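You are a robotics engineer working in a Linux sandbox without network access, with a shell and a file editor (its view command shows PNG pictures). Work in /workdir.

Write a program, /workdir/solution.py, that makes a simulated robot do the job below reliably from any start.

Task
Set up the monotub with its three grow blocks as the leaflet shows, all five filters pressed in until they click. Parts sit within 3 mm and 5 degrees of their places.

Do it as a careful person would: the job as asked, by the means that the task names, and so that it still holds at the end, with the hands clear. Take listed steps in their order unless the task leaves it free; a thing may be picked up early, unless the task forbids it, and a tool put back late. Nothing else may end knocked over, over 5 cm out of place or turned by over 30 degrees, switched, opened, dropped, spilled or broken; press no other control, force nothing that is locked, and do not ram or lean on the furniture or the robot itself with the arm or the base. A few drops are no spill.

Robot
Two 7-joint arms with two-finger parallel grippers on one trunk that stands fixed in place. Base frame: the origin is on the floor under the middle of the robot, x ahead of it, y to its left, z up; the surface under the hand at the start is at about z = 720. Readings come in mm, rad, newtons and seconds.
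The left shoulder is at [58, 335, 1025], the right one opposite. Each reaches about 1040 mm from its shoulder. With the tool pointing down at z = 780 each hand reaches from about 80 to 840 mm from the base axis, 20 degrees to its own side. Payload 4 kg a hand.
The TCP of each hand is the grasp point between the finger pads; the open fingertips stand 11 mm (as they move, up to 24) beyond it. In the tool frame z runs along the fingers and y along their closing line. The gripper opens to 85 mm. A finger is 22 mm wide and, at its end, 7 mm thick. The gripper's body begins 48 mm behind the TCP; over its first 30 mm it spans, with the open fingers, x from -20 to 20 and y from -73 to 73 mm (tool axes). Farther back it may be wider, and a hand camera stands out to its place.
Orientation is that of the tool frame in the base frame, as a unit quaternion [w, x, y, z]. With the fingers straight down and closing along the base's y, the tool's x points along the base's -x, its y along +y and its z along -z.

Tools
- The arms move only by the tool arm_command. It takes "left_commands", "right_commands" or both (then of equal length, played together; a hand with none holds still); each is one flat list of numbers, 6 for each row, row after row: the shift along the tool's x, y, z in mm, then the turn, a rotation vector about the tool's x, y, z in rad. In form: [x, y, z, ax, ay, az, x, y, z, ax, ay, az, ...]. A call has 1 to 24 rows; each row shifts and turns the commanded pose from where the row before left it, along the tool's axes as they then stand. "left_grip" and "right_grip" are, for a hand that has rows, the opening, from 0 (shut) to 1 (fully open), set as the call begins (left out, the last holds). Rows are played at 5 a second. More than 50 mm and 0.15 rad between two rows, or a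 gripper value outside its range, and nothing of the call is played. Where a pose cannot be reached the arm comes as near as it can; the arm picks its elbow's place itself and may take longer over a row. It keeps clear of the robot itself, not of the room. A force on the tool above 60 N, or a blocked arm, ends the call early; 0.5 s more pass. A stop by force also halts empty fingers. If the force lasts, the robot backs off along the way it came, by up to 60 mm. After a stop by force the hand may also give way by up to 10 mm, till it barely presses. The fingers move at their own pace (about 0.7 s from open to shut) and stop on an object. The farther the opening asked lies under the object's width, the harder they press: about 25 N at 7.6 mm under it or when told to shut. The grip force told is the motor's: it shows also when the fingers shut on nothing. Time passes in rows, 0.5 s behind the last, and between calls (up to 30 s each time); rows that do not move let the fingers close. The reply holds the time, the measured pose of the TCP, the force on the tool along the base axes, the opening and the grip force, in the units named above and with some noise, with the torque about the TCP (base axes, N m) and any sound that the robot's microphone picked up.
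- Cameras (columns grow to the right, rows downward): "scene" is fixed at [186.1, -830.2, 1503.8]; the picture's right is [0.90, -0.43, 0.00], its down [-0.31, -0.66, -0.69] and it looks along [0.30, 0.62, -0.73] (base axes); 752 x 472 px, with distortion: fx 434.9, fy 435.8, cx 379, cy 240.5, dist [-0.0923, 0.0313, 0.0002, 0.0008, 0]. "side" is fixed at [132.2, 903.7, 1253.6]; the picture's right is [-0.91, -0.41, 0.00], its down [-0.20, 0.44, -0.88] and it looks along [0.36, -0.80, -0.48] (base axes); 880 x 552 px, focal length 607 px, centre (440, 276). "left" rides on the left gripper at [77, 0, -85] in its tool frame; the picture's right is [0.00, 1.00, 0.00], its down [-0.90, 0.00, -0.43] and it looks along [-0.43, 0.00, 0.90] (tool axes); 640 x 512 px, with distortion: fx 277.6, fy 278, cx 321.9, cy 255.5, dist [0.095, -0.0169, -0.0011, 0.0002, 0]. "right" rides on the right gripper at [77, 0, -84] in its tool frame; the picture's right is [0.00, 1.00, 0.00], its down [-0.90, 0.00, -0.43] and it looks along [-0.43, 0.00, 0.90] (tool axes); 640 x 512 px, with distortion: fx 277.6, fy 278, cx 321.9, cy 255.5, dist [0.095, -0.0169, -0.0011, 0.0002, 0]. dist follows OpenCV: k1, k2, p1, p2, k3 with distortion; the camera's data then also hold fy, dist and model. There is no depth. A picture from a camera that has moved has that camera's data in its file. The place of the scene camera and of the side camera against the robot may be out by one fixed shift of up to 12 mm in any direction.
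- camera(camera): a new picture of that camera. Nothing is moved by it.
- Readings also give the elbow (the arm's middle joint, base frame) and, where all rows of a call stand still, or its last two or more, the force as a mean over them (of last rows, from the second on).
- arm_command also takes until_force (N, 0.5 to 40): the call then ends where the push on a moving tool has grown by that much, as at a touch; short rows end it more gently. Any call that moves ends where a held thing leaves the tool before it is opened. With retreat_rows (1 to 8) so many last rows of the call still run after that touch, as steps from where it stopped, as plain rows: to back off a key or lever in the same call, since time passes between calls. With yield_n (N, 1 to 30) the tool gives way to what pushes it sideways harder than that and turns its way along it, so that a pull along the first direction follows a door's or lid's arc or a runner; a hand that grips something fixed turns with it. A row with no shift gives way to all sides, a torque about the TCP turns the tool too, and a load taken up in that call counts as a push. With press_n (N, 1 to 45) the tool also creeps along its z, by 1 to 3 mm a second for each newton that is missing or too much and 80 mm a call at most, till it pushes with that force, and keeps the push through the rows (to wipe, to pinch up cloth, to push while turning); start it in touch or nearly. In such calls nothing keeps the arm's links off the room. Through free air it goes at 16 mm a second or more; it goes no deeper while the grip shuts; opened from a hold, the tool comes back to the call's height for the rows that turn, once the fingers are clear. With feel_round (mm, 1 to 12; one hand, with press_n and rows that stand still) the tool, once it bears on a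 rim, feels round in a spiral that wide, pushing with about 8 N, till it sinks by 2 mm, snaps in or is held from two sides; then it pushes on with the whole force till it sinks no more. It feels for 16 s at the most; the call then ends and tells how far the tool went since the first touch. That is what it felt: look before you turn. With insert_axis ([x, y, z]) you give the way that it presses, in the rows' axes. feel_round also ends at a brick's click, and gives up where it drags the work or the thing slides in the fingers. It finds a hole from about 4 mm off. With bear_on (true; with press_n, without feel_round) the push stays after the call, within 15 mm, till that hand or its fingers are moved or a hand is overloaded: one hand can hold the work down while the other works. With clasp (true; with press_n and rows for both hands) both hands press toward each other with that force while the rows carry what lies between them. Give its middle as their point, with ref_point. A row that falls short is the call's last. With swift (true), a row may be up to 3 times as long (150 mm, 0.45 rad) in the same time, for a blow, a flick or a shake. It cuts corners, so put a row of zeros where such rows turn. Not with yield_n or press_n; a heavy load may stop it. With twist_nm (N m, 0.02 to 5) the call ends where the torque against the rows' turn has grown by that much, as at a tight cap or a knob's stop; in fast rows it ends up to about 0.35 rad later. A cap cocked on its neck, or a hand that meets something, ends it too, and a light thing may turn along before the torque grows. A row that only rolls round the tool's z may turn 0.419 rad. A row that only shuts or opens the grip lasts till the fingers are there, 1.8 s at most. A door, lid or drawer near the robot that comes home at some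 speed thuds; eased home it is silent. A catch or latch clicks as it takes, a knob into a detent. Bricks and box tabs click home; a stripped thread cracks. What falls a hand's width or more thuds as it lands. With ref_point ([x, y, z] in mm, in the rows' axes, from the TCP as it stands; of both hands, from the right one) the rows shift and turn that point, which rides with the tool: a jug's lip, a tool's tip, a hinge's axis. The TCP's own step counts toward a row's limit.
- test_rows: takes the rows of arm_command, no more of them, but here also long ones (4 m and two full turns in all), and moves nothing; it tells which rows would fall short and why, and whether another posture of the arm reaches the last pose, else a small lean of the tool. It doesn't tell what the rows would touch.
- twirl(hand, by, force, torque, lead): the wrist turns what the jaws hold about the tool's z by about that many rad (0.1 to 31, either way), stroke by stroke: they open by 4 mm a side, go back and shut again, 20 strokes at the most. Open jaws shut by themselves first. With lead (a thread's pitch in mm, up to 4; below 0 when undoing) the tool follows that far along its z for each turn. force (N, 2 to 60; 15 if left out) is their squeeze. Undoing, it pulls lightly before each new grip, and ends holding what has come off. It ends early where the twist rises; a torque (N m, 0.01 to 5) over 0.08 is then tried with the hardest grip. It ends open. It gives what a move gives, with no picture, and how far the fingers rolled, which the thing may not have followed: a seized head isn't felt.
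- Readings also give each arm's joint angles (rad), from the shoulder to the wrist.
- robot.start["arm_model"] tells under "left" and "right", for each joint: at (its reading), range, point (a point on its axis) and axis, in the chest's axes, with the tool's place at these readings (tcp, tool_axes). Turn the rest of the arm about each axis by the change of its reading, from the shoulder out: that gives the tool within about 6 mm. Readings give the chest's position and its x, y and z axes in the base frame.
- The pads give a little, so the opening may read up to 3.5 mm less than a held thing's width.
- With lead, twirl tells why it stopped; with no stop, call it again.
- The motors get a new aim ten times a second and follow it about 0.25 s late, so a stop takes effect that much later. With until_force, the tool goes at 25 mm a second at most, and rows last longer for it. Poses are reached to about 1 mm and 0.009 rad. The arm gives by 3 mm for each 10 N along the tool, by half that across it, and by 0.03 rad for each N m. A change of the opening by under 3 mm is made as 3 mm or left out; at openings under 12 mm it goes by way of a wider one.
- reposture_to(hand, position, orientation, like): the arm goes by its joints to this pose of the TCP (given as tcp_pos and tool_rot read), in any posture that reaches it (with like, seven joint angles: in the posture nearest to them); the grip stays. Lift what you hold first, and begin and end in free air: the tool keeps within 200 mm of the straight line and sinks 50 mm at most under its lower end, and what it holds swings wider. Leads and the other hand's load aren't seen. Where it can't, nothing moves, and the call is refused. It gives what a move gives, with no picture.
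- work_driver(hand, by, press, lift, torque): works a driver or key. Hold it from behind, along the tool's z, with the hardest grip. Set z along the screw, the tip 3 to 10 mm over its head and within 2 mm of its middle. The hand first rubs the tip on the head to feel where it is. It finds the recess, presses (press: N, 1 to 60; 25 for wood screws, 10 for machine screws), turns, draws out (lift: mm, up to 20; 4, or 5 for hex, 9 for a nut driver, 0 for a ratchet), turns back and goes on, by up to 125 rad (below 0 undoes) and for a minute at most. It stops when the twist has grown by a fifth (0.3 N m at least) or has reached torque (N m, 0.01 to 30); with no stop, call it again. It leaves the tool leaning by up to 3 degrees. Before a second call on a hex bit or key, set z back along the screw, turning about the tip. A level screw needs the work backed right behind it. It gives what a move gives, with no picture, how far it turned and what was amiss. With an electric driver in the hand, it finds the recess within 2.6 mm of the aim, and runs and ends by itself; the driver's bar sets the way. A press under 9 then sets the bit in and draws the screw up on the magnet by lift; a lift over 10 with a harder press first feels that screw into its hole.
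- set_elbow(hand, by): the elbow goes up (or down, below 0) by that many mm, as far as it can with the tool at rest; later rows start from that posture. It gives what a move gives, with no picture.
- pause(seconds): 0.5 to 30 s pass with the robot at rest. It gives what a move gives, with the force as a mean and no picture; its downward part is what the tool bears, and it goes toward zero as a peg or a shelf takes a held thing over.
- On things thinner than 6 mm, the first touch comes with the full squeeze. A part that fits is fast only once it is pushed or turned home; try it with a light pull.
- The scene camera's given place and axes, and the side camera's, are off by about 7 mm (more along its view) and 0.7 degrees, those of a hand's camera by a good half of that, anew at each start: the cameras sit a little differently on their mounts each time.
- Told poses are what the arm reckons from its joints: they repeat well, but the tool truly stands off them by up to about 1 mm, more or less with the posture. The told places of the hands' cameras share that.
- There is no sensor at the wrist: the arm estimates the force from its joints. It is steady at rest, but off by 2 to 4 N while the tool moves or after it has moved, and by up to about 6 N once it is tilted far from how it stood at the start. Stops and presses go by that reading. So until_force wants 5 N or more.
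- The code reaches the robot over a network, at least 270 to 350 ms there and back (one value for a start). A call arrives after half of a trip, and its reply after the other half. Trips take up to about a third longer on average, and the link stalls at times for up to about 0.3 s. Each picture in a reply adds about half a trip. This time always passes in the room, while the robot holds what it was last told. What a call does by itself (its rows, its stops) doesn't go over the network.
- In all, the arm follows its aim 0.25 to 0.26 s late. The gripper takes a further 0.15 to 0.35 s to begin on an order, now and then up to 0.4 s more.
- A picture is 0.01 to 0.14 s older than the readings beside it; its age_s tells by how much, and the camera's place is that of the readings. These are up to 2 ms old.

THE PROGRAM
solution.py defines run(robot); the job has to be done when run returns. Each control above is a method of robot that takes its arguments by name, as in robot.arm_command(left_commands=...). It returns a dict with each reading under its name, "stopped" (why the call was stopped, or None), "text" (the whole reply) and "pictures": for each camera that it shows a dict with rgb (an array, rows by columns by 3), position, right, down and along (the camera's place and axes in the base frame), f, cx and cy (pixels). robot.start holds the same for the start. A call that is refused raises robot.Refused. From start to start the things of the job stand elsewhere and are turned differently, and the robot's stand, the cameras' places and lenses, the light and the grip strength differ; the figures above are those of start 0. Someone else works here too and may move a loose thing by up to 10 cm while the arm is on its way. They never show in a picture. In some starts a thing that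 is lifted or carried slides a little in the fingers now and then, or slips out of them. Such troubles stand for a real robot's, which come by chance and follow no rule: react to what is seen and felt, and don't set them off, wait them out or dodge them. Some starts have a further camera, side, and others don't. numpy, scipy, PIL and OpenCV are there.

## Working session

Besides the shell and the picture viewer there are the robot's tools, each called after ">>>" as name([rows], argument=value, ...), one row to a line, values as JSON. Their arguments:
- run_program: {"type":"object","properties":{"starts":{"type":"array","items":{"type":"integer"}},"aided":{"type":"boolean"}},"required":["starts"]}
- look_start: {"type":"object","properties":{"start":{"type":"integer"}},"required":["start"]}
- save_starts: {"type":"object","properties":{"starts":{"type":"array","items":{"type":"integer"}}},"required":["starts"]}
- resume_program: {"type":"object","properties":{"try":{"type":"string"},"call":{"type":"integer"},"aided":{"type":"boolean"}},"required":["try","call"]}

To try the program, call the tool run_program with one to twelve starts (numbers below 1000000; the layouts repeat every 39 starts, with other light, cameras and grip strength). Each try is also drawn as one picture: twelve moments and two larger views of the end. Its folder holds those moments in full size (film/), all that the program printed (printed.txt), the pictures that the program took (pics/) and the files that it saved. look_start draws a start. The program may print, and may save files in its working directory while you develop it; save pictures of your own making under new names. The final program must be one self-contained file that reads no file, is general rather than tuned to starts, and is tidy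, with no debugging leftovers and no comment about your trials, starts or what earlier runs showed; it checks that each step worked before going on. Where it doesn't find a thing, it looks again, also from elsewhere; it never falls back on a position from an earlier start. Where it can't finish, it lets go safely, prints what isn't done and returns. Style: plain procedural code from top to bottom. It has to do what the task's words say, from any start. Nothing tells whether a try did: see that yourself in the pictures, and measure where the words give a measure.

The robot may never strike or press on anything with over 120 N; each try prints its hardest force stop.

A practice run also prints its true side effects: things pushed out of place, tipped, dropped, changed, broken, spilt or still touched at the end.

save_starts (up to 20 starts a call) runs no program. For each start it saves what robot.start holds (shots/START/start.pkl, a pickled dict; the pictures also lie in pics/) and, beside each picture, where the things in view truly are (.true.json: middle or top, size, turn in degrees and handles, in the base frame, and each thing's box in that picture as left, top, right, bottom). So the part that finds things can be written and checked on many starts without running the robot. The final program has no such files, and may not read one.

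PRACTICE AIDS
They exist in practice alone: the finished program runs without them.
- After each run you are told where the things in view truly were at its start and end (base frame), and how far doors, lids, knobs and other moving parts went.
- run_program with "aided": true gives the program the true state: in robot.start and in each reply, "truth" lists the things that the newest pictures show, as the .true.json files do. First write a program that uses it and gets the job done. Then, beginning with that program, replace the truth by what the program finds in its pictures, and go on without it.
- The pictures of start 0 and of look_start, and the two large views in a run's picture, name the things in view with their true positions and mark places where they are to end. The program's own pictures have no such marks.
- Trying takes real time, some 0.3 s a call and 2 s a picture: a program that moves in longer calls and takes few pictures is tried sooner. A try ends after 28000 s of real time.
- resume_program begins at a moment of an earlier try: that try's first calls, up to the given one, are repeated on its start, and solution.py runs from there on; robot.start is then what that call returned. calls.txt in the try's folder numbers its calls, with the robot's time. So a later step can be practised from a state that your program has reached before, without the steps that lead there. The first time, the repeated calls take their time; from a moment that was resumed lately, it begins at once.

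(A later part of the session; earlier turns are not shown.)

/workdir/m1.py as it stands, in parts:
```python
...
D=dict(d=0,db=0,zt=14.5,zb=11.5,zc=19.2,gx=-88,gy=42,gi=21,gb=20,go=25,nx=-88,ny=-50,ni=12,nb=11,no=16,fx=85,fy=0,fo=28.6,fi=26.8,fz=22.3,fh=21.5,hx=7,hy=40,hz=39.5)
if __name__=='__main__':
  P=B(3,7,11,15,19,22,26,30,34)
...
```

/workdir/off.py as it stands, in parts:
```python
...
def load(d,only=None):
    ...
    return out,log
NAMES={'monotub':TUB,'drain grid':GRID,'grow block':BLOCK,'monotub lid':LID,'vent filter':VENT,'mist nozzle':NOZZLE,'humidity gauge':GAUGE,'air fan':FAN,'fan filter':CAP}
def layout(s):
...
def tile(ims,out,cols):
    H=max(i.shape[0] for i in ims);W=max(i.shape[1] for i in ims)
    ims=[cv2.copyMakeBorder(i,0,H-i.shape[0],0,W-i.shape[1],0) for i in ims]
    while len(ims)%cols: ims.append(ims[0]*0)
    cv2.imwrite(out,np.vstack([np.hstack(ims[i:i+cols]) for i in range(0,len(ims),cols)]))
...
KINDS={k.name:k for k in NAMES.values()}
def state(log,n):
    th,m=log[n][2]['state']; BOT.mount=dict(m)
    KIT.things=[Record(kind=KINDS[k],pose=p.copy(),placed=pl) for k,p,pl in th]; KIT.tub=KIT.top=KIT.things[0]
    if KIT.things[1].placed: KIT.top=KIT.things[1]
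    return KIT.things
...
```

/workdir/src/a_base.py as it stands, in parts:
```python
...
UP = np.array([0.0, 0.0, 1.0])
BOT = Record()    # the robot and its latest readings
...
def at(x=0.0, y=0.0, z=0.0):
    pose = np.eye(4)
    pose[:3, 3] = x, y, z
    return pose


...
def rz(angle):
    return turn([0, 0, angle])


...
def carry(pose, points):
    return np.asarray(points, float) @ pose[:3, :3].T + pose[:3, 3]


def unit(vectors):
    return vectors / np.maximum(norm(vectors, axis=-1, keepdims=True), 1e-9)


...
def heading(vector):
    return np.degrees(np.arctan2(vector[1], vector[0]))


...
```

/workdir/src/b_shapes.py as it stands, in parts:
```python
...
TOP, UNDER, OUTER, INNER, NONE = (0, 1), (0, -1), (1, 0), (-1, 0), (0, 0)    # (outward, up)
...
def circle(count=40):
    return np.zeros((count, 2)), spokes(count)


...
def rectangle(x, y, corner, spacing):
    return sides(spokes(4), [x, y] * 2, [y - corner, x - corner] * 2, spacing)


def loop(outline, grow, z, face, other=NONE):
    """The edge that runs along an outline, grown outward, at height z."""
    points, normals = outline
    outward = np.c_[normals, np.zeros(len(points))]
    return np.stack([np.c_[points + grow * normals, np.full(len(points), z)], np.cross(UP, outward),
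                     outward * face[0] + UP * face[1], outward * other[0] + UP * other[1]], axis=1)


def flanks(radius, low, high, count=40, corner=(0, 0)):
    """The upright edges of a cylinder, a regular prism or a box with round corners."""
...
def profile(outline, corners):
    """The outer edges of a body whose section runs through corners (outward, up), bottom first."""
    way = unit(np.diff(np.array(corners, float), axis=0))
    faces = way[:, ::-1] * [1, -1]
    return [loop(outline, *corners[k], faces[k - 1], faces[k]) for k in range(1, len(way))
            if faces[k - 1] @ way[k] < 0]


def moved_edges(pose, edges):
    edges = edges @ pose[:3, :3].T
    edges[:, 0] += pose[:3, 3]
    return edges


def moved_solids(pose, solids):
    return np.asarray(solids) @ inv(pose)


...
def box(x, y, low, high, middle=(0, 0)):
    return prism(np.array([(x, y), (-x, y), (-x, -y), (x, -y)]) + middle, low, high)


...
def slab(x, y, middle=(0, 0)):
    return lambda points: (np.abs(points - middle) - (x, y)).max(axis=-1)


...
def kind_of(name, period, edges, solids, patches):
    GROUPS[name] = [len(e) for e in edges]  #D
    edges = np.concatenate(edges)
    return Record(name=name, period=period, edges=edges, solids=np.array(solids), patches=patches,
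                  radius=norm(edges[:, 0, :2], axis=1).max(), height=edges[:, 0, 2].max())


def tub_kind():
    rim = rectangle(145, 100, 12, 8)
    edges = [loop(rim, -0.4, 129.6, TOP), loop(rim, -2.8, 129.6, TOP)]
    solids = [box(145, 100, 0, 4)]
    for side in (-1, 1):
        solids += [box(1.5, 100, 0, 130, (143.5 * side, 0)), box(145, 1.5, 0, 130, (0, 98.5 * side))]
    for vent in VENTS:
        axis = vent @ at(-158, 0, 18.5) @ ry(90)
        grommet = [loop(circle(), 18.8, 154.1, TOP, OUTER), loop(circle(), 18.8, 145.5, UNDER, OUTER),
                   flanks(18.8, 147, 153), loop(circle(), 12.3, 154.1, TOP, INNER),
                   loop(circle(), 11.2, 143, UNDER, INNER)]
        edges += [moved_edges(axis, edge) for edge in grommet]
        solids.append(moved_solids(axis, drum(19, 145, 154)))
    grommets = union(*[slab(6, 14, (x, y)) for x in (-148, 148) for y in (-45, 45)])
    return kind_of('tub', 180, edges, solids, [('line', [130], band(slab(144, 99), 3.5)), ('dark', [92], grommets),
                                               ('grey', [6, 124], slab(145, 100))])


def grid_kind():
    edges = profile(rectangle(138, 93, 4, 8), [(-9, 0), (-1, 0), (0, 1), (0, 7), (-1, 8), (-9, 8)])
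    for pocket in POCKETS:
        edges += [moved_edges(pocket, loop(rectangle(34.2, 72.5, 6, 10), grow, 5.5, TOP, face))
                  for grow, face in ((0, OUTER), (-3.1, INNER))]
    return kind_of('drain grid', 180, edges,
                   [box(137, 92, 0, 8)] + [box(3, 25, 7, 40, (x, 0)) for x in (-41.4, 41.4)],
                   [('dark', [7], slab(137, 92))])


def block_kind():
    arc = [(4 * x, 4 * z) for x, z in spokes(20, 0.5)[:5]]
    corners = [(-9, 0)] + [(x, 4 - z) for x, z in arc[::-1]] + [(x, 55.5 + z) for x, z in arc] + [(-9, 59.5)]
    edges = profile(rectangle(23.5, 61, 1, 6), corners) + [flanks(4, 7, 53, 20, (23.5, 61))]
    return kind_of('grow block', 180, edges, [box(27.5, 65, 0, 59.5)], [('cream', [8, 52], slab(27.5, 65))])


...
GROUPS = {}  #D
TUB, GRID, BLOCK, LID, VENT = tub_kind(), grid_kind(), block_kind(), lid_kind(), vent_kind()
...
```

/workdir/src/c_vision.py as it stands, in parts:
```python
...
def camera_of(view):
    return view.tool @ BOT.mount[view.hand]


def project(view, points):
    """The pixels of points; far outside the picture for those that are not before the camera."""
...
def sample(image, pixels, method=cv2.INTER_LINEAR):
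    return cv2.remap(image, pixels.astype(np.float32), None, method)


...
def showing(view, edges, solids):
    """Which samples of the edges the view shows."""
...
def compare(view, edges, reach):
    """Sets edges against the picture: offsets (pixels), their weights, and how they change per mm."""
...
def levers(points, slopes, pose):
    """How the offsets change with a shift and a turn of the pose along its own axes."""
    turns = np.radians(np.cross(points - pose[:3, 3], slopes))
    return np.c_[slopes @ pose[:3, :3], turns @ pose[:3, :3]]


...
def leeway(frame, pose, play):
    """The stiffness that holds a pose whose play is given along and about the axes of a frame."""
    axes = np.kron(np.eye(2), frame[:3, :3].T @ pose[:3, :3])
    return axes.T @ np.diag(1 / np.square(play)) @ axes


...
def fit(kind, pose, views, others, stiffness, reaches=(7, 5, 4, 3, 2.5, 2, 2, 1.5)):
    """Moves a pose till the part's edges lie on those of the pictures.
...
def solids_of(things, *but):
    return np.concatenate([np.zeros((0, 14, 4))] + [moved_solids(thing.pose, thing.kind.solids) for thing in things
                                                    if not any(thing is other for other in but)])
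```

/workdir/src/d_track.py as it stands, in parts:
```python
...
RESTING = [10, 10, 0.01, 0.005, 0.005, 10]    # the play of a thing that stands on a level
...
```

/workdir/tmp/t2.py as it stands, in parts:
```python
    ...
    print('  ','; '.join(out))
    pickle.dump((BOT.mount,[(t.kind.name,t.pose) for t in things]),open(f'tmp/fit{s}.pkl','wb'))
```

View /workdir/tmp/a.png

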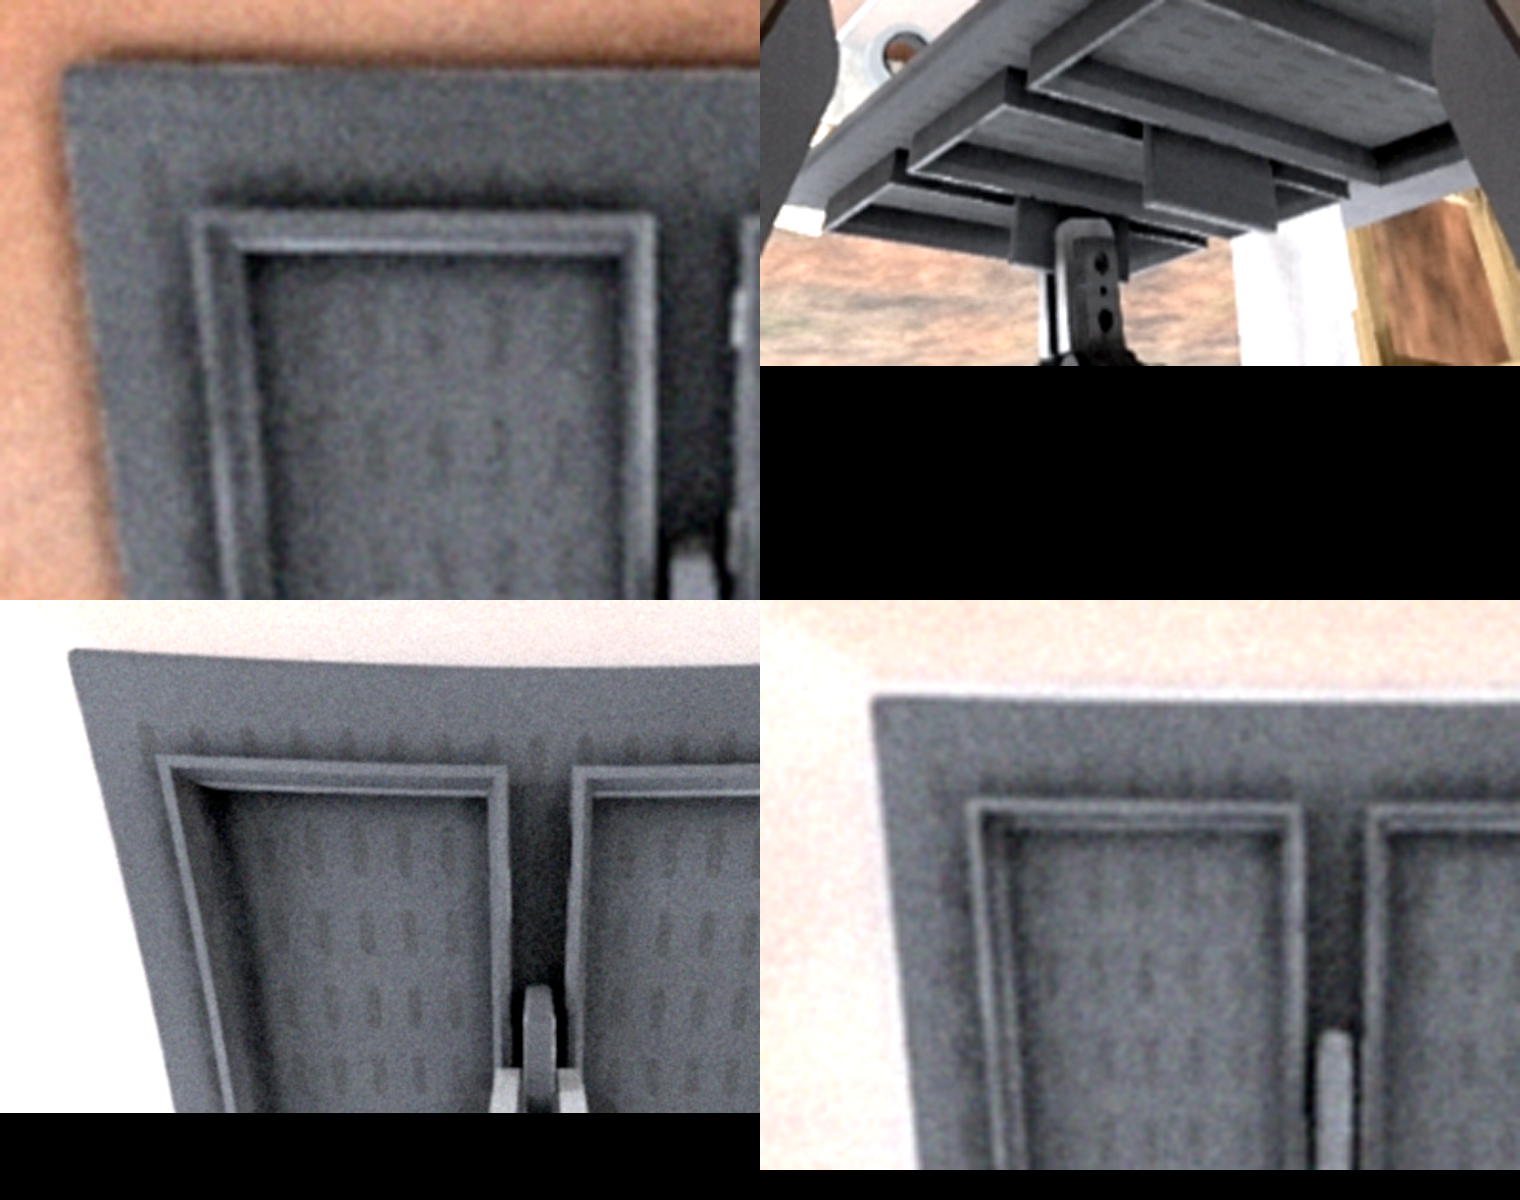

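```bash
cd /workdir; cat > tmp/dims.py <<'E'
"""regress per-group offsets. usage: dims.py kindname rundirs..."""
import sys,re; sys.path.insert(0,'/workdir')
from off import *
def gather(kind,dirs):
    obs=[]
    for d in dirs:
        if '010_' in d:
            s=int(d.split('start')[1]); views,log=load(d); mount,th=pickle.load(open(f'tmp/fit{s}.pkl','rb'))
            th=[Record(kind=KINDS[k],pose=p,placed=False) for k,p in th]
            for t in th:
                if t.kind is kind: obs.append(Record(views=views,pose=t.pose,others=solids_of(th,t),play=RESTING,mount=dict(mount),frame=None))
            continue
        txt=open(d+'/log.txt').read()
        calls={(int(m[1]),m[2]) for m in re.finditer(r'^(\d+) t\d+ (locate|in hand|watched|SITS) (?:%s )?\('%kind.name,txt,re.M)}
        calls={c for c in calls if c[1]!='watched' or kind in(GRID,LID)}
        views,log=load(d,{c for c,_ in calls}); V={v.call:v for v in views}
        for c,what in sorted(calls):
            if c not in V or c+1>=len(log): continue
            th=state(log,c+1); v=V[c]; cam=camera_of(v)
            t=min([t for t in th if t.kind is kind],key=lambda t:norm(t.pose[:3,3]-v.tool[:3,3]))
            if norm(t.pose[:3,3]-v.tool[:3,3])>450 or (what=='watched' and t.pose[2,3]<830): continue
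            pose=t.pose; play=RESTING
            if what=='SITS' or abs(pose[2,3]-720)<0.1 or what=='locate':
                z=min(LEVELS[kind.name],key=lambda z:abs(z-pose[2,3]))
                if kind is not VENT or z==720: pose=at(*pose[:2,3],z)@rz(heading(pose[:3,0]))
                if abs(z-t.pose[2,3])>4: continue
            if what in('in hand','watched'): play=[5,5,3,2,2,5]
            obs.append(Record(views=[v],pose=pose,others=solids_of(th,t),play=play,mount=dict(BOT.mount),what=what))
    return obs
LEVELS={'tub':[720],'drain grid':[720,724],'grow block':[720,732],'lid':[720,840],'vent filter':[720,793.5],'mist nozzle':[720,845],'humidity gauge':[720,846],'fan':[720,854],'fan filter':[720,872]}
def regress(kind,obs,rounds=4,ties=None):
    G=GROUPS[kind.name]; gid=np.repeat(np.arange(len(G)),G)
    if ties: gid=np.array(ties)[gid]
    n=gid.max()+1
    E=kind.edges; t=E[:,1]
    if kind is VENT: ax=np.tile([1.,0,0],(len(E),1))
    else: ax=np.tile(UP,(len(E),1))
    if kind is TUB: g=np.abs(E[:,0,2]-92)<25; ax[g]=np.sign(E[g,0,:1])*[1,0,0]
    out=np.cross(t,ax); fl=norm(out,axis=1)<0.1; out[fl]=unit(E[fl,2]+E[fl,3]); ax=ax*(~fl)[:,None]
    total=np.zeros((n,2))
    for rd in range(rounds):
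        N=np.eye(2*n)*0.5; b=-0.5*total.ravel(); cnt=np.zeros(n); good=np.zeros(n); sh=[]
        for o in obs:
            BOT.mount=o.mount; S=leeway(o.pose,o.pose,o.play)
            r=fit(kind,o.pose,o.views,o.others,S,(4,3,2,2,1.5)); o.fit=r; sh.append(r.share)
            if r.share<0.35: continue
            rows=[];res=[];ws=[]
            for v in o.views:
                ed=moved_edges(r.pose,kind.edges); own=moved_solids(r.pose,kind.solids[5:] if kind is TUB else kind.solids)
                m=showing(v,ed,np.r_[v.robot,own,o.others])
                if not m.any(): continue
                off,w,sl=compare(v,ed[m],3 if rd<rounds-2 else 2)
                L=np.zeros((m.sum(),6+2*n)); L[:,:6]=levers(ed[m,0],sl,r.pose); sl=sl@r.pose[:3,:3]; i=np.arange(m.sum())
                L[i,6+2*gid[m]]=(sl*out[m]).sum(1); L[i,7+2*gid[m]]=(sl*ax[m]).sum(1)
                rows.append(L);res.append(off);ws.append(w); np.add.at(cnt,gid[m],1); np.add.at(good,gid[m],(np.abs(off)<0.9)*w*(1+(off/0.6)**2))
            L=np.concatenate(rows);res=np.concatenate(res);w=np.concatenate(ws); A=L.T@(L*w[:,None]); c=L.T@(w*res); A[:6,:6]+=S; c[:6]-=S@np.r_[(inv(o.pose)@r.pose)[:3,3],0,0,0]
            K=A[6:,:6]@inv(A[:6,:6]); N+=A[6:,6:]-K@A[:6,6:]; b+=c[6:]-K@c[:6]
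        d=np.linalg.solve(N,b).reshape(-1,2)*(1.3 if rd<rounds-1 else 1); total+=d
        kind.edges[:,0]+=d[gid,:1]*out+d[gid,1:]*ax
        print('round',rd,'share',np.round(np.percentile(sh,[10,50,90]),2),len(sh))
    sd=np.sqrt(np.diag(inv(N))).reshape(-1,2)
    for k in range(n):
        i=np.flatnonzero(gid==k)[0]
        print(k,'first',kind.edges[i,0].round(2),'grow %+.2f up %+.2f'%tuple(total[k]),'sd',sd[k].round(2),'n',int(cnt[k]),'good %.2f'%(good[k]/max(cnt[k],1)))
TIES={'tub':[0,1]+[2,3,4,5,6]*4}
if __name__=='__main__':
    dirs=[d for p in sys.argv[2:] for d in sorted(glob.glob('runs/'+p))]
    for name in sys.argv[1].split(','):
        kind=KINDS[name]; print('==',name); obs=gather(kind,dirs)
        ties=TIES.get(name)
        if kind is GRID: g=len(GROUPS[name]); ties=[0,1,2,3]+[4,5]*3+list(range(6,g-4))
        regress(kind,obs,6,ties)
E
export OPENBLAS_NUM_THREADS=1; python3 tmp/dims.py 'drain grid' '010_start4[0-5]' '012*' > tmp/o1 & python3 tmp/dims.py 'tub' '010_start4[0-5]' '012*' > tmp/o2; wait; cat tmp/o1 tmp/o2
```

```text
== drain grid
round 0 share [0.63 0.73 0.82] 105
round 1 share [0.63 0.79 0.92] 105
round 2 share [0.62 0.79 0.93] 105
round 3 share [0.63 0.8  0.93] 105
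round 4 share [0.63 0.8  0.92] 105
round 5 share [0.64 0.79 0.92] 105
0 first [137.13 -84.95  -0.2 ] grow +0.13 up -0.20 sd [1.04 0.93] n 125 good 0.95
1 first [137.79 -84.95   1.08] grow -0.21 up +0.08 sd [0.11 0.22] n 1756 good 0.71
2 first [137.93 -84.95   6.63] grow -0.07 up -0.37 sd [0.05 0.11] n 6781 good 0.82
3 first [132.77 -84.95  10.32] grow -4.23 up +2.32 sd [0.22 0.19] n 1100 good 0.72
4 first [-47.84 -61.38  16.68] grow +0.46 up -0.82 sd [0.04 0.09] n 6048 good 0.81
5 first [-51.63 -61.38  16.01] grow -0.23 up -1.49 sd [0.03 0.08] n 3793 good 0.69
== tubTraceback (most recent call last):
  File "/workdir/tmp/dims.py", line 69, in <module>
    kind=KINDS[name]; print('==',name); obs=gather(kind,dirs)
                                            ~~~~~~^^^^^^^^^^^
  File "/workdir/tmp/dims.py", line 19, in gather
    th=state(log,c+1); v=V[c]; cam=camera_of(v)
  File "/workdir/off.py", line 54, in state
    th,m=log[n][2]['state']; BOT.mount=dict(m)
         ~~~~~~~~~^^^^^^^^^
KeyError: 'state'
```

```bash
cd /workdir; python3 - <<'E'
p='src/b_shapes.py'; s=open(p).read()
a=s.index("def grid_kind"); b=s.index("def block_kind")
s=s[:a]+'''def grid_kind():
    edges = profile(rectangle(137.9, 92.9, 3, 7), [(-9, 1), (0, 1), (0, 6.7), (-9, 6.7)])
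    for x in (-82.5, 0, 82.5):
        edges += [moved_edges(at(x), loop(rectangle(34.6, 72.9, 6, 12), 0, 16.7, TOP, OUTER))]
    for x in (-41.4, 41.4):
        edges += [moved_edges(at(x), loop(rectangle(2.7, 24.7, 2, 5), 0, 39.6, TOP, OUTER))]
    return kind_of('drain grid', 180, edges,
                   [box(137, 92, 0, 8)] + [box(3, 25, 7, 40, (x, 0)) for x in (-41.4, 41.4)],
                   [('dark', [7], slab(137, 92))])


'''+s[b:]
open(p,'w').write(s)
p='off.py'; s=open(p).read()
s=s.replace("    th,m=log[n][2]['state']","    while 'state' not in log[n][2]: n-=1\n    th,m=log[n][2]['state']")
open(p,'w').write(s)
p='tmp/dims.py'; s=open(p).read()
s=s.replace("ties=[0,1,2,3]+[4,5]*3+list(range(6,g-4))","ties=[0,1,2,2,2,3,3]")
open(p,'w').write(s)
E
export OPENBLAS_NUM_THREADS=1; python3 tmp/dims.py 'drain grid,grow block' '010_start4[0-5]' '012*' > tmp/o1 & python3 tmp/dims.py 'tub' '010_start4[0-5]' '012*' > tmp/o2; wait; cat tmp/o1 tmp/o2 | grep -v 'round [1-4]'
```

```text
== drain grid
round 0 share [0.57 0.75 0.83] 105
round 5 share [0.64 0.79 0.89] 105
0 first [138.07 -86.3    1.25] grow +0.17 up +0.25 sd [0.1  0.22] n 2182 good 0.78
1 first [138.41 -86.3    5.2 ] grow +0.51 up -1.50 sd [0.04 0.1 ] n 8299 good 0.86
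2 first [-47.51 -60.82  14.84] grow +0.39 up -1.86 sd [0.04 0.1 ] n 5021 good 0.72
3 first [-38.42 -20.18  38.19] grow +0.28 up -1.41 sd [0.02 0.07] n 2773 good 0.75
== grow block
round 0 share [0.82 0.92 0.94] 33
round 5 share [0.83 0.92 0.95] 33
0 first [ 24.13 -57.     0.05] grow +0.00 up +0.00 sd [1.41 1.41] n 0 good 0.00
1 first [ 25.32 -57.     0.44] grow +0.00 up +0.00 sd [1.41 1.41] n 0 good 0.00
2 first [ 26.33 -57.     1.17] grow +0.00 up +0.00 sd [1.41 1.41] n 0 good 0.00
3 first [ 27.07 -57.     2.22] grow +0.01 up +0.04 sd [0.31 0.65] n 464 good 0.92
4 first [ 27.54 -57.     3.52] grow +0.08 up +0.14 sd [0.08 0.59] n 723 good 0.93
5 first [ 27.62 -57.    55.54] grow +0.17 up -0.59 sd [0.07 0.42] n 1166 good 0.97
6 first [ 26.93 -57.    57.5 ] grow -0.13 up +0.18 sd [0.26 0.5 ] n 641 good 0.96
7 first [ 25.5  -57.    58.84] grow -0.82 up +0.51 sd [0.59 0.63] n 189 good 0.93
8 first [ 25.49 -57.    59.55] grow +0.18 up +0.48 sd [1.16 0.74] n 28 good 1.00
9 first [ 24.13 -57.    59.45] grow +0.00 up +0.00 sd [1.41 1.41] n 0 good 0.00
10 first [27.3  61.6  10.83] grow -0.15 up +0.00 sd [0.05 1.41] n 725 good 0.91
== tub
round 0 share [0.64 0.79 0.86] 45
round 5 share [0.75 0.85 0.89] 45
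0 first [144.98 -84.   129.08] grow +0.38 up -0.52 sd [0.02 0.03] n 5027 good 0.94
1 first [142.27 -84.   128.98] grow +0.07 up -0.62 sd [0.02 0.03] n 5052 good 0.88
2 first [154.  -45.   73.2] grow +0.00 up -0.10 sd [0.04 0.04] n 3924 good 0.74
3 first [145.21 -45.    73.26] grow -0.06 up -0.29 sd [0.04 0.04] n 4130 good 0.78
4 first [150.   -43.55  73.56] grow -0.30 up +0.00 sd [0.06 1.41] n 397 good 0.84
5 first [154.01 -45.    80.36] grow -0.66 up -0.09 sd [0.1  0.06] n 1471 good 0.83
6 first [142.02 -45.    78.81] grow +1.99 up -0.98 sd [0.04 0.04] n 2871 good 0.88
```

```bash
cd /workdir; sed -i "s/play=\[5,5,3,2,2,5\]/play=[50,50,50,20,20,50]/" tmp/dims.py; sed -i "s/if what in('in hand','watched'):/if what in('in hand','watched') and os.environ.get('NOHAND'): continue\n            if what in('in hand','watched'):/" tmp/dims.py
export OPENBLAS_NUM_THREADS=1; python3 tmp/dims.py 'drain grid' '010_start*' '012*' > tmp/o1 & NOHAND=1 python3 tmp/dims.py 'drain grid' '010_start*'  > tmp/o2; wait; cat tmp/o1 tmp/o2 | grep -v 'round [1-4]'
```

```text
== drain grid
round 0 share [0.57 0.74 0.82] 111
round 5 share [0.65 0.78 0.92] 111
0 first [138.17 -86.3    1.38] grow +0.27 up +0.38 sd [0.07 0.16] n 3433 good 0.72
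1 first [138.32 -86.3    5.21] grow +0.42 up -1.49 sd [0.04 0.08] n 9992 good 0.85
2 first [-47.62 -60.82  15.09] grow +0.28 up -1.61 sd [0.03 0.09] n 6120 good 0.69
3 first [-38.4  -20.18  38.11] grow +0.30 up -1.49 sd [0.02 0.06] n 3053 good 0.75
== drain grid
round 0 share [0.68 0.72 0.79] 12
round 5 share [0.71 0.78 0.87] 12
0 first [138.18 -86.3    1.11] grow +0.28 up +0.11 sd [0.07 0.16] n 2552 good 0.65
1 first [138.05 -86.3    4.6 ] grow +0.15 up -2.10 sd [0.07 0.14] n 3085 good 0.83
2 first [-48.03 -60.82  18.65] grow -0.13 up +1.95 sd [0.07 0.15] n 2170 good 0.83
3 first [-38.57 -20.18  38.75] grow +0.13 up -0.85 sd [0.11 0.24] n 806 good 0.88
```

```bash
cd /workdir; python3 - <<'E'
p='src/b_shapes.py'; s=open(p).read()
s=s.replace("rectangle(137.9, 92.9, 3, 7), [(-9, 1), (0, 1), (0, 6.7), (-9, 6.7)])","rectangle(138.1, 93.1, 3, 7), [(-9, 1), (0, 1), (0, 5.2), (-9, 5.2)])")
s=s.replace("loop(rectangle(2.7, 24.7, 2, 5), 0, 39.6, TOP, OUTER)","loop(rectangle(2.9, 24.9, 2, 5), 0, 38.7, TOP, OUTER)")
s=s.replace("loop(circle(), 18.8, 154.1, TOP, OUTER), loop(circle(), 18.8, 145.5, UNDER, OUTER)","loop(circle(), 18.8, 154, TOP, OUTER), loop(circle(), 18.8, 145.2, UNDER, OUTER)")
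s=s.replace("flanks(18.8, 147, 153), loop(circle(), 12.3, 154.1, TOP, INNER)","flanks(18.6, 147, 153), loop(circle(), 11.7, 154, TOP, INNER)")
s=s.replace("loop(circle(), 11.2, 143, UNDER, INNER)]","loop(circle(), 13.1, 142, UNDER, INNER)]")
s=s.replace("loop(rim, -0.4, 129.6, TOP), loop(rim, -2.8, 129.6, TOP)","loop(rim, 0, 129.1, TOP), loop(rim, -2.7, 129, TOP)")
open(p,'w').write(s)
E
cat > tmp/tomo.py <<'E'
import sys; sys.path.insert(0,'/workdir'); sys.path.insert(0,'/workdir/tmp')
from dims import *
kind=GRID; obs=gather(kind,[d for p in ('012*',) for d in sorted(glob.glob('runs/'+p))])
G=GROUPS[kind.name]; gid=np.repeat(np.arange(len(G)),G); K=Record(**vars(kind)); K.edges=kind.edges[(gid<2)|(gid>4)]
ims=[]
g,z=np.meshgrid(np.arange(-10,6,0.1),np.arange(24,2,-0.1))
for sel in (0,1):
    acc=np.zeros((12,)+g.shape); cnt=np.zeros(12)
    for o in obs:
        BOT.mount=o.mount; v=o.views[0]
        play=o.play if o.play is RESTING else [5,5,3,2,2,5]
        r=fit(K,o.pose,o.views,o.others,leeway(o.pose,o.pose,play),(4,3,2,2,1.5))
        if r.share<0.7: continue
        e=kind.edges[(gid>=2)&(gid<=4)]; e=e[(np.abs(e[:,1,1])>0.5)==bool(sel)]; ed=moved_edges(r.pose,e)
        e2=ed.copy(); e2[:,3]=0; m=showing(v,e2,np.r_[v.robot,moved_solids(r.pose,kind.solids),o.others]); L=np.log(v.image.sum(2)+10)
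        for a in e[m]:
            out=np.cross(a[1],UP); P=a[0]*[1,1,0]+g[...,None]*out+z[...,None]*UP
            eye=carry(inv(r.pose),camera_of(v)[:3,3]); d=eye-a[0]
            if norm(d)>330: continue
            ang=np.degrees(np.arctan2(d@out,d[2])); k=int(np.clip((ang+72)//12,0,11))
            acc[k]+=sample(L,project(v,carry(r.pose,P)),cv2.INTER_CUBIC); cnt[k]+=1
    print(cnt)
    tot=np.zeros(g.shape+(3,))
    for k in range(12):
        if cnt[k]>8:
            a=cv2.GaussianBlur(acc[k]/cnt[k],(0,0),2); s=np.hypot(*np.gradient(a)); s/=np.percentile(s,99)
            tot+=(s**2)[...,None]*cv2.cvtColor(np.uint8([[[k*13,255,255]]]),cv2.COLOR_HSV2BGR)[0,0]/2.2
    im=cv2.resize(np.clip(tot,0,255).astype(np.uint8),None,fx=4,fy=4)
    for gg in range(-10,6,2): cv2.line(im,(int((gg+10)*40),0),(int((gg+10)*40),880),(90,90,90)); cv2.putText(im,str(gg),(int((gg+10)*40),12),0,.45,(255,255,255))
    for zz in range(4,24,2): cv2.line(im,(0,int((24-zz)*40)),(640,int((24-zz)*40)),(90,90,90)); cv2.putText(im,str(zz),(0,int((24-zz)*40)),0,.45,(255,255,255))
    ims.append(im)
tile(ims,'tmp/a.png',2)
E
python3 tmp/tomo.py
```

```text
[ 15.   0. 114.  80.  56. 690.   0.   0.   0.  84.  31.   0.]
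[126.  38.  11. 989. 406.   0. 966. 122. 108. 219. 111.  65.]
```

View /workdir/tmp/a.png

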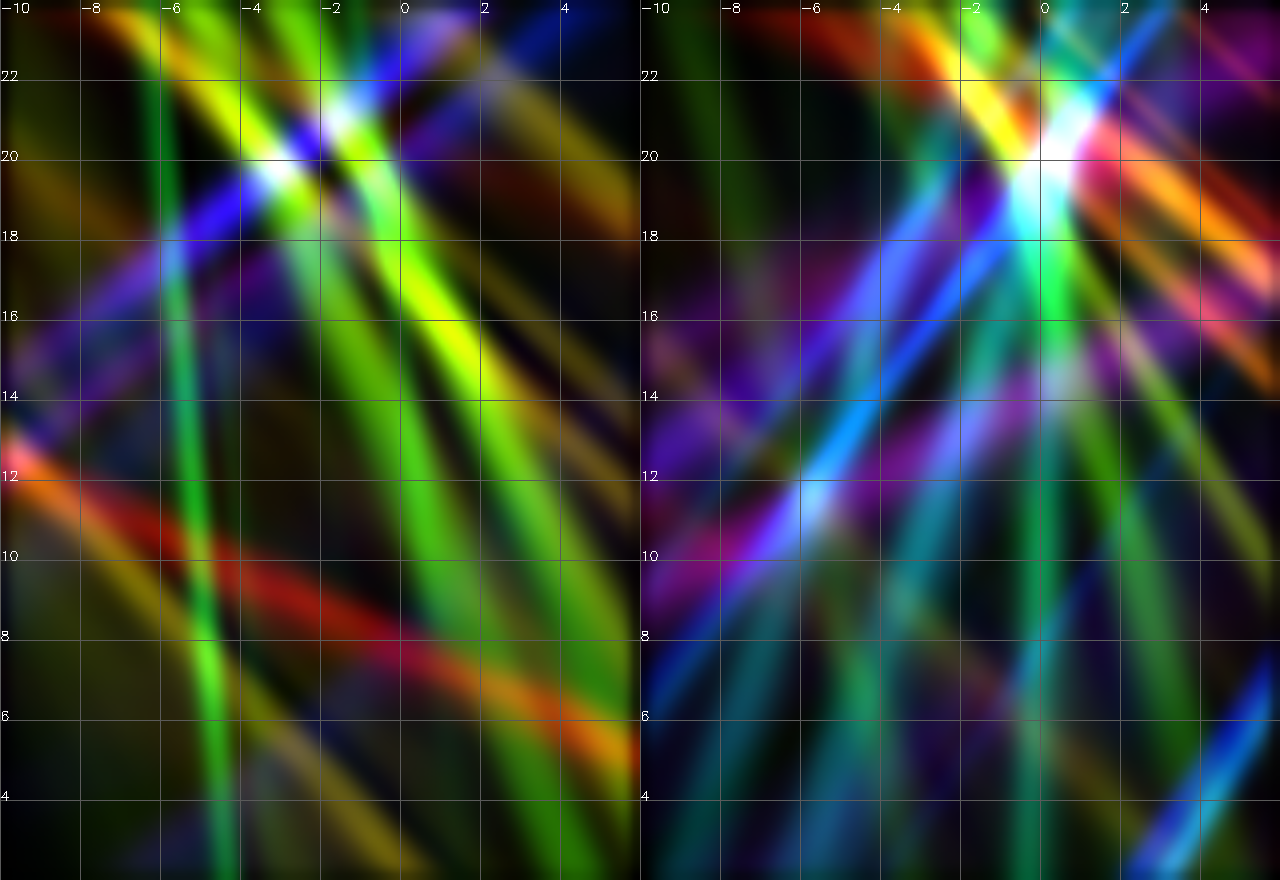

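```bash
cd /workdir; python3 - <<'E'
p='src/b_shapes.py'; s=open(p).read()
s=s.replace("edges += [moved_edges(at(x), loop(rectangle(34.6, 72.9, 6, 12), 0, 16.7, TOP, OUTER))]","edges += [moved_edges(at(x), loop(rectangle(34.5, 72.1, 6, 12), grow, 19.5, TOP)) for grow in (0, -2.1)]")
open(p,'w').write(s)
p='tmp/dims.py'; s=open(p).read()
s=s.replace("ties=[0,1,2,2,2,3,3]","ties=[0,1,2,3,2,3,2,3,4,4]")
open(p,'w').write(s)
E
export OPENBLAS_NUM_THREADS=1; python3 tmp/dims.py 'drain grid' '010_start*' '012*' > tmp/o1 & NOHAND=1 python3 tmp/dims.py 'drain grid' '010_start*'  > tmp/o2; wait; cat tmp/o1 tmp/o2 | grep -v 'round [1-4]'
```

```text
== drain grid
round 0 share [0.55 0.73 0.88] 111
round 5 share [0.55 0.79 0.93] 111
0 first [138.07 -86.5    1.13] grow -0.03 up +0.13 sd [0.07 0.14] n 3436 good 0.72
1 first [137.44 -86.5    6.57] grow -0.66 up +1.37 sd [0.02 0.05] n 10685 good 0.81
2 first [-48.07 -60.09  19.02] grow -0.07 up -0.48 sd [0.01 0.04] n 10025 good 0.82
3 first [-50.3  -60.09  19.28] grow -0.20 up -0.22 sd [0.01 0.04] n 10144 good 0.63
4 first [-38.34 -20.36  38.3 ] grow +0.16 up -0.40 sd [0.02 0.05] n 3269 good 0.74
== drain grid
round 0 share [0.67 0.72 0.79] 12
round 5 share [0.71 0.75 0.84] 12
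0 first [138.17 -86.5    1.19] grow +0.07 up +0.19 sd [0.07 0.16] n 2551 good 0.65
1 first [138.01 -86.5    4.78] grow -0.09 up -0.42 sd [0.07 0.13] n 3203 good 0.83
2 first [-47.98 -60.09  19.01] grow +0.02 up -0.49 sd [0.03 0.07] n 3804 good 0.82
3 first [-48.56 -60.09  18.33] grow +1.54 up -1.17 sd [0.03 0.07] n 3816 good 0.70
4 first [-38.54 -20.36  38.73] grow -0.04 up +0.03 sd [0.11 0.24] n 807 good 0.89
```

```bash
cd /workdir; python3 - <<'E'
p='src/b_shapes.py'; s=open(p).read()
s=s.replace("rectangle(138.1, 93.1, 3, 7), [(-9, 1), (0, 1), (0, 5.2), (-9, 5.2)])","rectangle(138.1, 93.1, 3, 7), [(-9, 1.1), (0, 1.1), (0, 5), (-1.2, 7.2), (-9, 7.2)])")
s=s.replace("grow, 19.5, TOP)) for grow in (0, -2.1)]","grow, 19.1, TOP)) for grow in (0, -2.2)]")
s=s.replace("rectangle(2.9, 24.9, 2, 5), 0, 38.7","rectangle(3, 25, 2, 5), 0, 38.5")
open(p,'w').write(s)
p='tmp/dims.py'; s=open(p).read()
s=s.replace("ties=[0,1,2,3,2,3,2,3,4,4]","ties=[0,1,2,3,4,3,4,3,4,5,5]")
open(p,'w').write(s)
E
grep -e SITS -e 'block' runs/012_start1/log.txt | grep -v -e search -e survey | cut -c1-150 | head -30; python3 - <<'E'
import pickle,re
for s in (1,5):
    log=pickle.load(open(f'/workdir/runs/012_start{s}/log.pkl','rb')); last=None
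    for n,(name,kw,r) in enumerate(log):
        if r.get('truth') and n>100:
            t=[(t['name'][:7],t['centre'],t['yaw'],t['tilt']) for t in r['truth'] if t['name'] in('grow block','drain grid','monotub') and abs(t['centre'][1]+70)<150]
            if t!=last: print(s,n,t)
            last=t
E
```

```text
43 t110 SITS drain grid (2.0 2.5 -2.6 | 0.1 0.4 -0.3) 0.83 227
67 t157 SITS drain grid (-3.0 0.6 -1.4 | 0.2 0.5 -0.2) 0.86 215
99 t212 SITS drain grid (-3.4 3.0 -1.2 | 0.2 0.3 0.1) 0.88 218
123 t258 SITS drain grid (-0.9 1.7 -1.4 | 0.0 0.5 0.5) 0.85 218
147 t302 SITS drain grid (-0.6 2.4 -1.3 | 0.1 0.5 0.4) 0.86 218
171 t347 SITS drain grid (-0.3 1.1 -1.6 | 0.2 0.5 0.6) 0.85 218
171 t347 take grow block left [177.   5.   0.] 3.0
174 t356 locate grow block (-0.2 0.2 0.0 | -0.0 0.0 0.0) 0.94 66
179 t365 in hand grow block (0.2 0.1 0.4 | 0.2 -0.4 -0.0) 0.86 66
181 t370 in hand grow block (-0.7 -0.0 5.2 | 0.1 -0.3 0.1) 0.88 66
181 t370 put grow block [181.   6.  -6.] 3.1
185 t379 in hand grow block (-0.8 0.0 5.8 | 0.1 0.2 -0.0) 0.88 66
192 t390 SITS grow block (1.5 0.3 2.1 | 0.4 0.3 -0.1) 0.94 66
192 t390 take grow block left [150.  -0.   0.] 5.1
194 t395 locate grow block (0.2 -0.3 -0.0 | -0.0 0.0 0.1) 0.94 66
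199 t404 in hand grow block (0.0 0.1 1.2 | -0.0 -0.3 -0.0) 0.77 66
201 t410 in hand grow block (0.4 -0.0 -0.1 | 0.0 -0.1 0.0) 0.84 66
201 t410 put grow block [181.   1.   7.] 4.9
205 t419 in hand grow block (-0.0 0.0 0.0 | -0.0 0.1 -0.1) 0.79 66
212 t430 SITS grow block (-2.7 0.5 2.8 | 0.7 -1.0 0.0) 0.94 66
212 t430 SETBACK no hand can bring the grow block to its place
<run_path>.Setback: no hand can bring the grow block to its place
1 101 [('monotub', [451.0, -100.0, 785.0], -90.0, 0), ('drain g', [454.0, -96.0, 744.0], -90.0, 0)]
1 106 [('monotub', [451.0, -100.0, 785.0], -90.0, 0), ('drain g', [454.0, -96.0, 783.0], -90.0, 0)]
1 108 [('monotub', [451.0, -99.0, 785.0], -90.0, 0), ('drain g', [450.0, -98.0, 899.0], -90.0, 1)]
1 110 [('monotub', [451.0, -99.0, 785.0], -90.0, 0), ('drain g', [450.0, -98.0, 899.0], -90.0, 0)]
1 112 [('monotub', [451.0, -99.0, 785.0], -90.0, 0), ('drain g', [453.0, -98.0, 879.0], -90.0, 0)]
1 113 [('monotub', [451.0, -99.0, 785.0], -90.0, 0), ('drain g', [453.0, -98.0, 879.0], -89.0, 0)]
1 114 [('monotub', [451.0, -99.0, 785.0], -90.0, 0), ('drain g', [453.0, -98.0, 755.0], -89.0, 0)]
1 115 [('monotub', [451.0, -99.0, 785.0], -90.0, 0), ('drain g', [453.0, -99.0, 751.0], -89.0, 0)]
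1 117 [('monotub', [451.0, -99.0, 785.0], -90.0, 0), ('drain g', [453.0, -97.0, 756.0], -89.0, 1)]
1 118 [('monotub', [451.0, -99.0, 785.0], -90.0, 0), ('drain g', [453.0, -98.0, 748.0], -89.0, 1)]
1 119 [('monotub', [451.0, -99.0, 785.0], -90.0, 0), ('drain g', [453.0, -98.0, 744.0], -89.0, 0)]
1 129 [('monotub', [451.0, -99.0, 785.0], -90.0, 0), ('drain g', [452.0, -99.0, 744.0], -89.0, 0)]
1 130 [('monotub', [451.0, -99.0, 785.0], -90.0, 0), ('drain g', [453.0, -98.0, 783.0], -89.0, 1)]
1 131 [('monotub', [451.0, -99.0, 785.0], -90.0, 0), ('drain g', [454.0, -98.0, 783.0], -89.0, 1)]
1 132 [('monotub', [451.0, -99.0, 785.0], -90.0, 0), ('drain g', [451.0, -98.0, 899.0], -90.0, 1)]
1 136 [('monotub', [451.0, -99.0, 785.0], -90.0, 0), ('drain g', [453.0, -98.0, 879.0], -89.0, 0)]
1 137 [('monotub', [451.0, -99.0, 785.0], -90.0, 0), ('drain g', [453.0, -98.0, 879.0], -89.0, 1)]
1 138 [('monotub', [451.0, -99.0, 785.0], -90.0, 0), ('drain g', [452.0, -99.0, 762.0], -89.0, 1)]
1 139 [('monotub', [451.0, -99.0, 785.0], -90.0, 0), ('drain g', [453.0, -98.0, 757.0], -89.0, 1)]
1 141 [('monotub', [451.0, -99.0, 785.0], -90.0, 0), ('drain g', [453.0, -99.0, 757.0], -89.0, 1)]
1 142 [('monotub', [451.0, -99.0, 785.0], -90.0, 0), ('drain g', [452.0, -97.0, 747.0], -90.0, 0)]
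1 143 [('monotub', [451.0, -99.0, 785.0], -90.0, 0), ('drain g', [453.0, -98.0, 744.0], -89.0, 0)]
1 144 [('monotub', [451.0, -99.0, 785.0], -90.0, 0), ('drain g', [454.0, -98.0, 744.0], -89.0, 0)]
1 154 [('monotub', [451.0, -99.0, 785.0], -90.0, 0), ('drain g', [453.0, -99.0, 783.0], -89.0, 1)]
1 156 [('monotub', [451.0, -99.0, 785.0], -90.0, 0), ('drain g', [452.0, -98.0, 899.0], -90.0, 0)]
1 160 [('monotub', [451.0, -99.0, 785.0], -90.0, 0), ('drain g', [453.0, -98.0, 879.0], -89.0, 0)]
1 161 [('monotub', [451.0, -99.0, 785.0], -90.0, 0), ('drain g', [454.0, -98.0, 879.0], -89.0, 0)]
1 162 [('monotub', [451.0, -99.0, 785.0], -90.0, 0), ('drain g', [453.0, -100.0, 762.0], -90.0, 0)]
1 163 [('monotub', [451.0, -99.0, 785.0], -90.0, 0), ('drain g', [454.0, -100.0, 757.0], -90.0, 0)]
1 165 [('monotub', [451.0, -99.0, 785.0], -90.0, 0), ('drain g', [453.0, -98.0, 756.0], -90.0, 0)]
1 166 [('monotub', [451.0, -99.0, 785.0], -90.0, 0), ('drain g', [453.0, -98.0, 747.0], -89.0, 1)]
1 167 [('monotub', [451.0, -99.0, 785.0], -90.0, 0), ('drain g', [453.0, -99.0, 744.0], -89.0, 0)]
1 168 [('monotub', [451.0, -99.0, 785.0], -90.0, 0), ('drain g', [453.0, -98.0, 744.0], -89.0, 0)]
1 180 [('monotub', [451.0, -99.0, 785.0], -90.0, 0), ('drain g', [453.0, -98.0, 744.0], -89.0, 0), ('grow bl', [451.0, -21.0, 904.0], -89.0, 6)]
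1 182 [('monotub', [451.0, -99.0, 785.0], -90.0, 0), ('drain g', [453.0, -98.0, 744.0], -89.0, 0), ('grow bl', [451.0, -19.0, 889.0], -89.0, 6)]
1 183 [('monotub', [451.0, -99.0, 785.0], -90.0, 0), ('drain g', [453.0, -98.0, 744.0], -89.0, 0), ('grow bl', [451.0, -21.0, 888.0], -89.0, 6)]
1 184 [('monotub', [451.0, -99.0, 785.0], -90.0, 0), ('drain g', [453.0, -98.0, 744.0], -89.0, 0), ('grow bl', [450.0, -20.0, 774.0], -89.0, 6)]
1 186 [('monotub', [451.0, -99.0, 785.0], -90.0, 0), ('drain g', [453.0, -98.0, 744.0], -89.0, 0), ('grow bl', [450.0, -20.0, 776.0], -89.0, 6)]
1 187 [('monotub', [451.0, -99.0, 785.0], -90.0, 0), ('drain g', [453.0, -98.0, 744.0], -89.0, 0), ('grow bl', [450.0, -21.0, 767.0], -89.0, 6)]
1 188 [('monotub', [451.0, -99.0, 785.0], -90.0, 0), ('drain g', [453.0, -98.0, 744.0], -89.0, 0), ('grow bl', [451.0, -21.0, 765.0], -89.0, 6)]
1 189 [('monotub', [451.0, -99.0, 785.0], -90.0, 0), ('drain g', [453.0, -99.0, 744.0], -89.0, 0), ('grow bl', [451.0, -19.0, 762.0], -89.0, 1)]
1 190 [('monotub', [451.0, -99.0, 785.0], -90.0, 0), ('drain g', [453.0, -99.0, 744.0], -89.0, 0), ('grow bl', [451.0, -19.0, 762.0], -89.0, 0)]
1 200 [('monotub', [451.0, -99.0, 785.0], -90.0, 0), ('drain g', [453.0, -99.0, 744.0], -89.0, 0), ('grow bl', [451.0, -19.0, 762.0], -89.0, 0), ('grow bl', [452.0, -178.0, 909.0], -89.0, 7)]
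1 201 [('monotub', [451.0, -99.0, 785.0], -90.0, 0), ('drain g', [453.0, -99.0, 744.0], -89.0, 0), ('grow bl', [451.0, -19.0, 762.0], -89.0, 0), ('grow bl', [452.0, -177.0, 909.0], -89.0, 7)]
1 202 [('monotub', [451.0, -99.0, 785.0], -90.0, 0), ('drain g', [453.0, -99.0, 744.0], -89.0, 0), ('grow bl', [451.0, -19.0, 762.0], -89.0, 0), ('grow bl', [454.0, -177.0, 888.0], -89.0, 7)]
1 203 [('monotub', [451.0, -99.0, 785.0], -90.0, 0), ('drain g', [453.0, -99.0, 744.0], -89.0, 0), ('grow bl', [451.0, -19.0, 762.0], -89.0, 0), ('grow bl', [454.0, -178.0, 889.0], -89.0, 7)]
1 204 [('monotub', [451.0, -99.0, 785.0], -90.0, 0), ('drain g', [453.0, -99.0, 744.0], -89.0, 0), ('grow bl', [451.0, -19.0, 762.0], -89.0, 0), ('grow bl', [453.0, -176.0, 777.0], -89.0, 7)]
1 205 [('monotub', [451.0, -99.0, 785.0], -90.0, 0), ('drain g', [453.0, -99.0, 744.0], -89.0, 0), ('grow bl', [451.0, -19.0, 762.0], -89.0, 0), ('grow bl', [453.0, -176.0, 778.0], -89.0, 7)]
1 206 [('monotub', [451.0, -99.0, 785.0], -90.0, 0), ('drain g', [453.0, -99.0, 744.0], -89.0, 0), ('grow bl', [451.0, -19.0, 762.0], -89.0, 0), ('grow bl', [454.0, -178.0, 775.0], -89.0, 7)]
1 207 [('monotub', [451.0, -99.0, 785.0], -90.0, 0), ('drain g', [453.0, -99.0, 744.0], -89.0, 0), ('grow bl', [451.0, -19.0, 762.0], -89.0, 0), ('grow bl', [454.0, -177.0, 766.0], -90.0, 7)]
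1 208 [('monotub', [451.0, -99.0, 785.0], -90.0, 0), ('drain g', [453.0, -99.0, 744.0], -89.0, 0), ('grow bl', [451.0, -19.0, 762.0], -89.0, 0), ('grow bl', [453.0, -179.0, 765.0], -89.0, 6)]
1 209 [('monotub', [451.0, -99.0, 785.0], -90.0, 0), ('drain g', [453.0, -99.0, 744.0], -89.0, 0), ('grow bl', [451.0, -19.0, 762.0], -89.0, 0), ('grow bl', [454.0, -178.0, 762.0], -89.0, 0)]
5 101 [('monotub', [546.0, -52.0, 785.0], 163.0, 0), ('drain g', [545.0, -50.0, 750.0], 163.0, 0)]
5 102 [('monotub', [546.0, -52.0, 785.0], 163.0, 0), ('drain g', [545.0, -50.0, 757.0], 163.0, 1)]
5 103 [('monotub', [546.0, -52.0, 785.0], 163.0, 0), ('drain g', [544.0, -50.0, 747.0], 163.0, 1)]
5 104 [('monotub', [546.0, -52.0, 785.0], 163.0, 0), ('drain g', [544.0, -50.0, 744.0], 163.0, 0)]
5 117 [('monotub', [546.0, -52.0, 785.0], 163.0, 0), ('drain g', [544.0, -50.0, 744.0], 163.0, 0), ('grow bl', [469.0, -28.0, 912.0], 163.0, 6)]
5 119 [('monotub', [546.0, -52.0, 785.0], 163.0, 0), ('drain g', [544.0, -50.0, 744.0], 163.0, 0), ('grow bl', [470.0, -27.0, 891.0], 163.0, 7)]
5 120 [('monotub', [546.0, -52.0, 785.0], 163.0, 0), ('drain g', [544.0, -50.0, 744.0], 163.0, 0), ('grow bl', [470.0, -27.0, 890.0], 163.0, 7)]
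5 121 [('monotub', [546.0, -52.0, 785.0], 163.0, 0), ('drain g', [544.0, -50.0, 744.0], 163.0, 0), ('grow bl', [471.0, -27.0, 778.0], 163.0, 6)]
5 123 [('monotub', [546.0, -52.0, 785.0], 163.0, 0), ('drain g', [544.0, -50.0, 744.0], 163.0, 0), ('grow bl', [470.0, -27.0, 778.0], 163.0, 6)]
5 124 [('monotub', [546.0, -52.0, 785.0], 163.0, 0), ('drain g', [544.0, -50.0, 744.0], 163.0, 0), ('grow bl', [470.0, -27.0, 768.0], 163.0, 6)]
5 125 [('monotub', [546.0, -52.0, 785.0], 163.0, 0), ('drain g', [544.0, -50.0, 744.0], 163.0, 0), ('grow bl', [470.0, -27.0, 765.0], 163.0, 7)]
5 126 [('monotub', [546.0, -52.0, 785.0], 163.0, 0), ('drain g', [544.0, -50.0, 744.0], 163.0, 0), ('grow bl', [469.0, -27.0, 763.0], 163.0, 1)]
5 127 [('monotub', [546.0, -52.0, 785.0], 163.0, 0), ('drain g', [544.0, -50.0, 744.0], 163.0, 0), ('grow bl', [468.0, -27.0, 762.0], 163.0, 0)]
```

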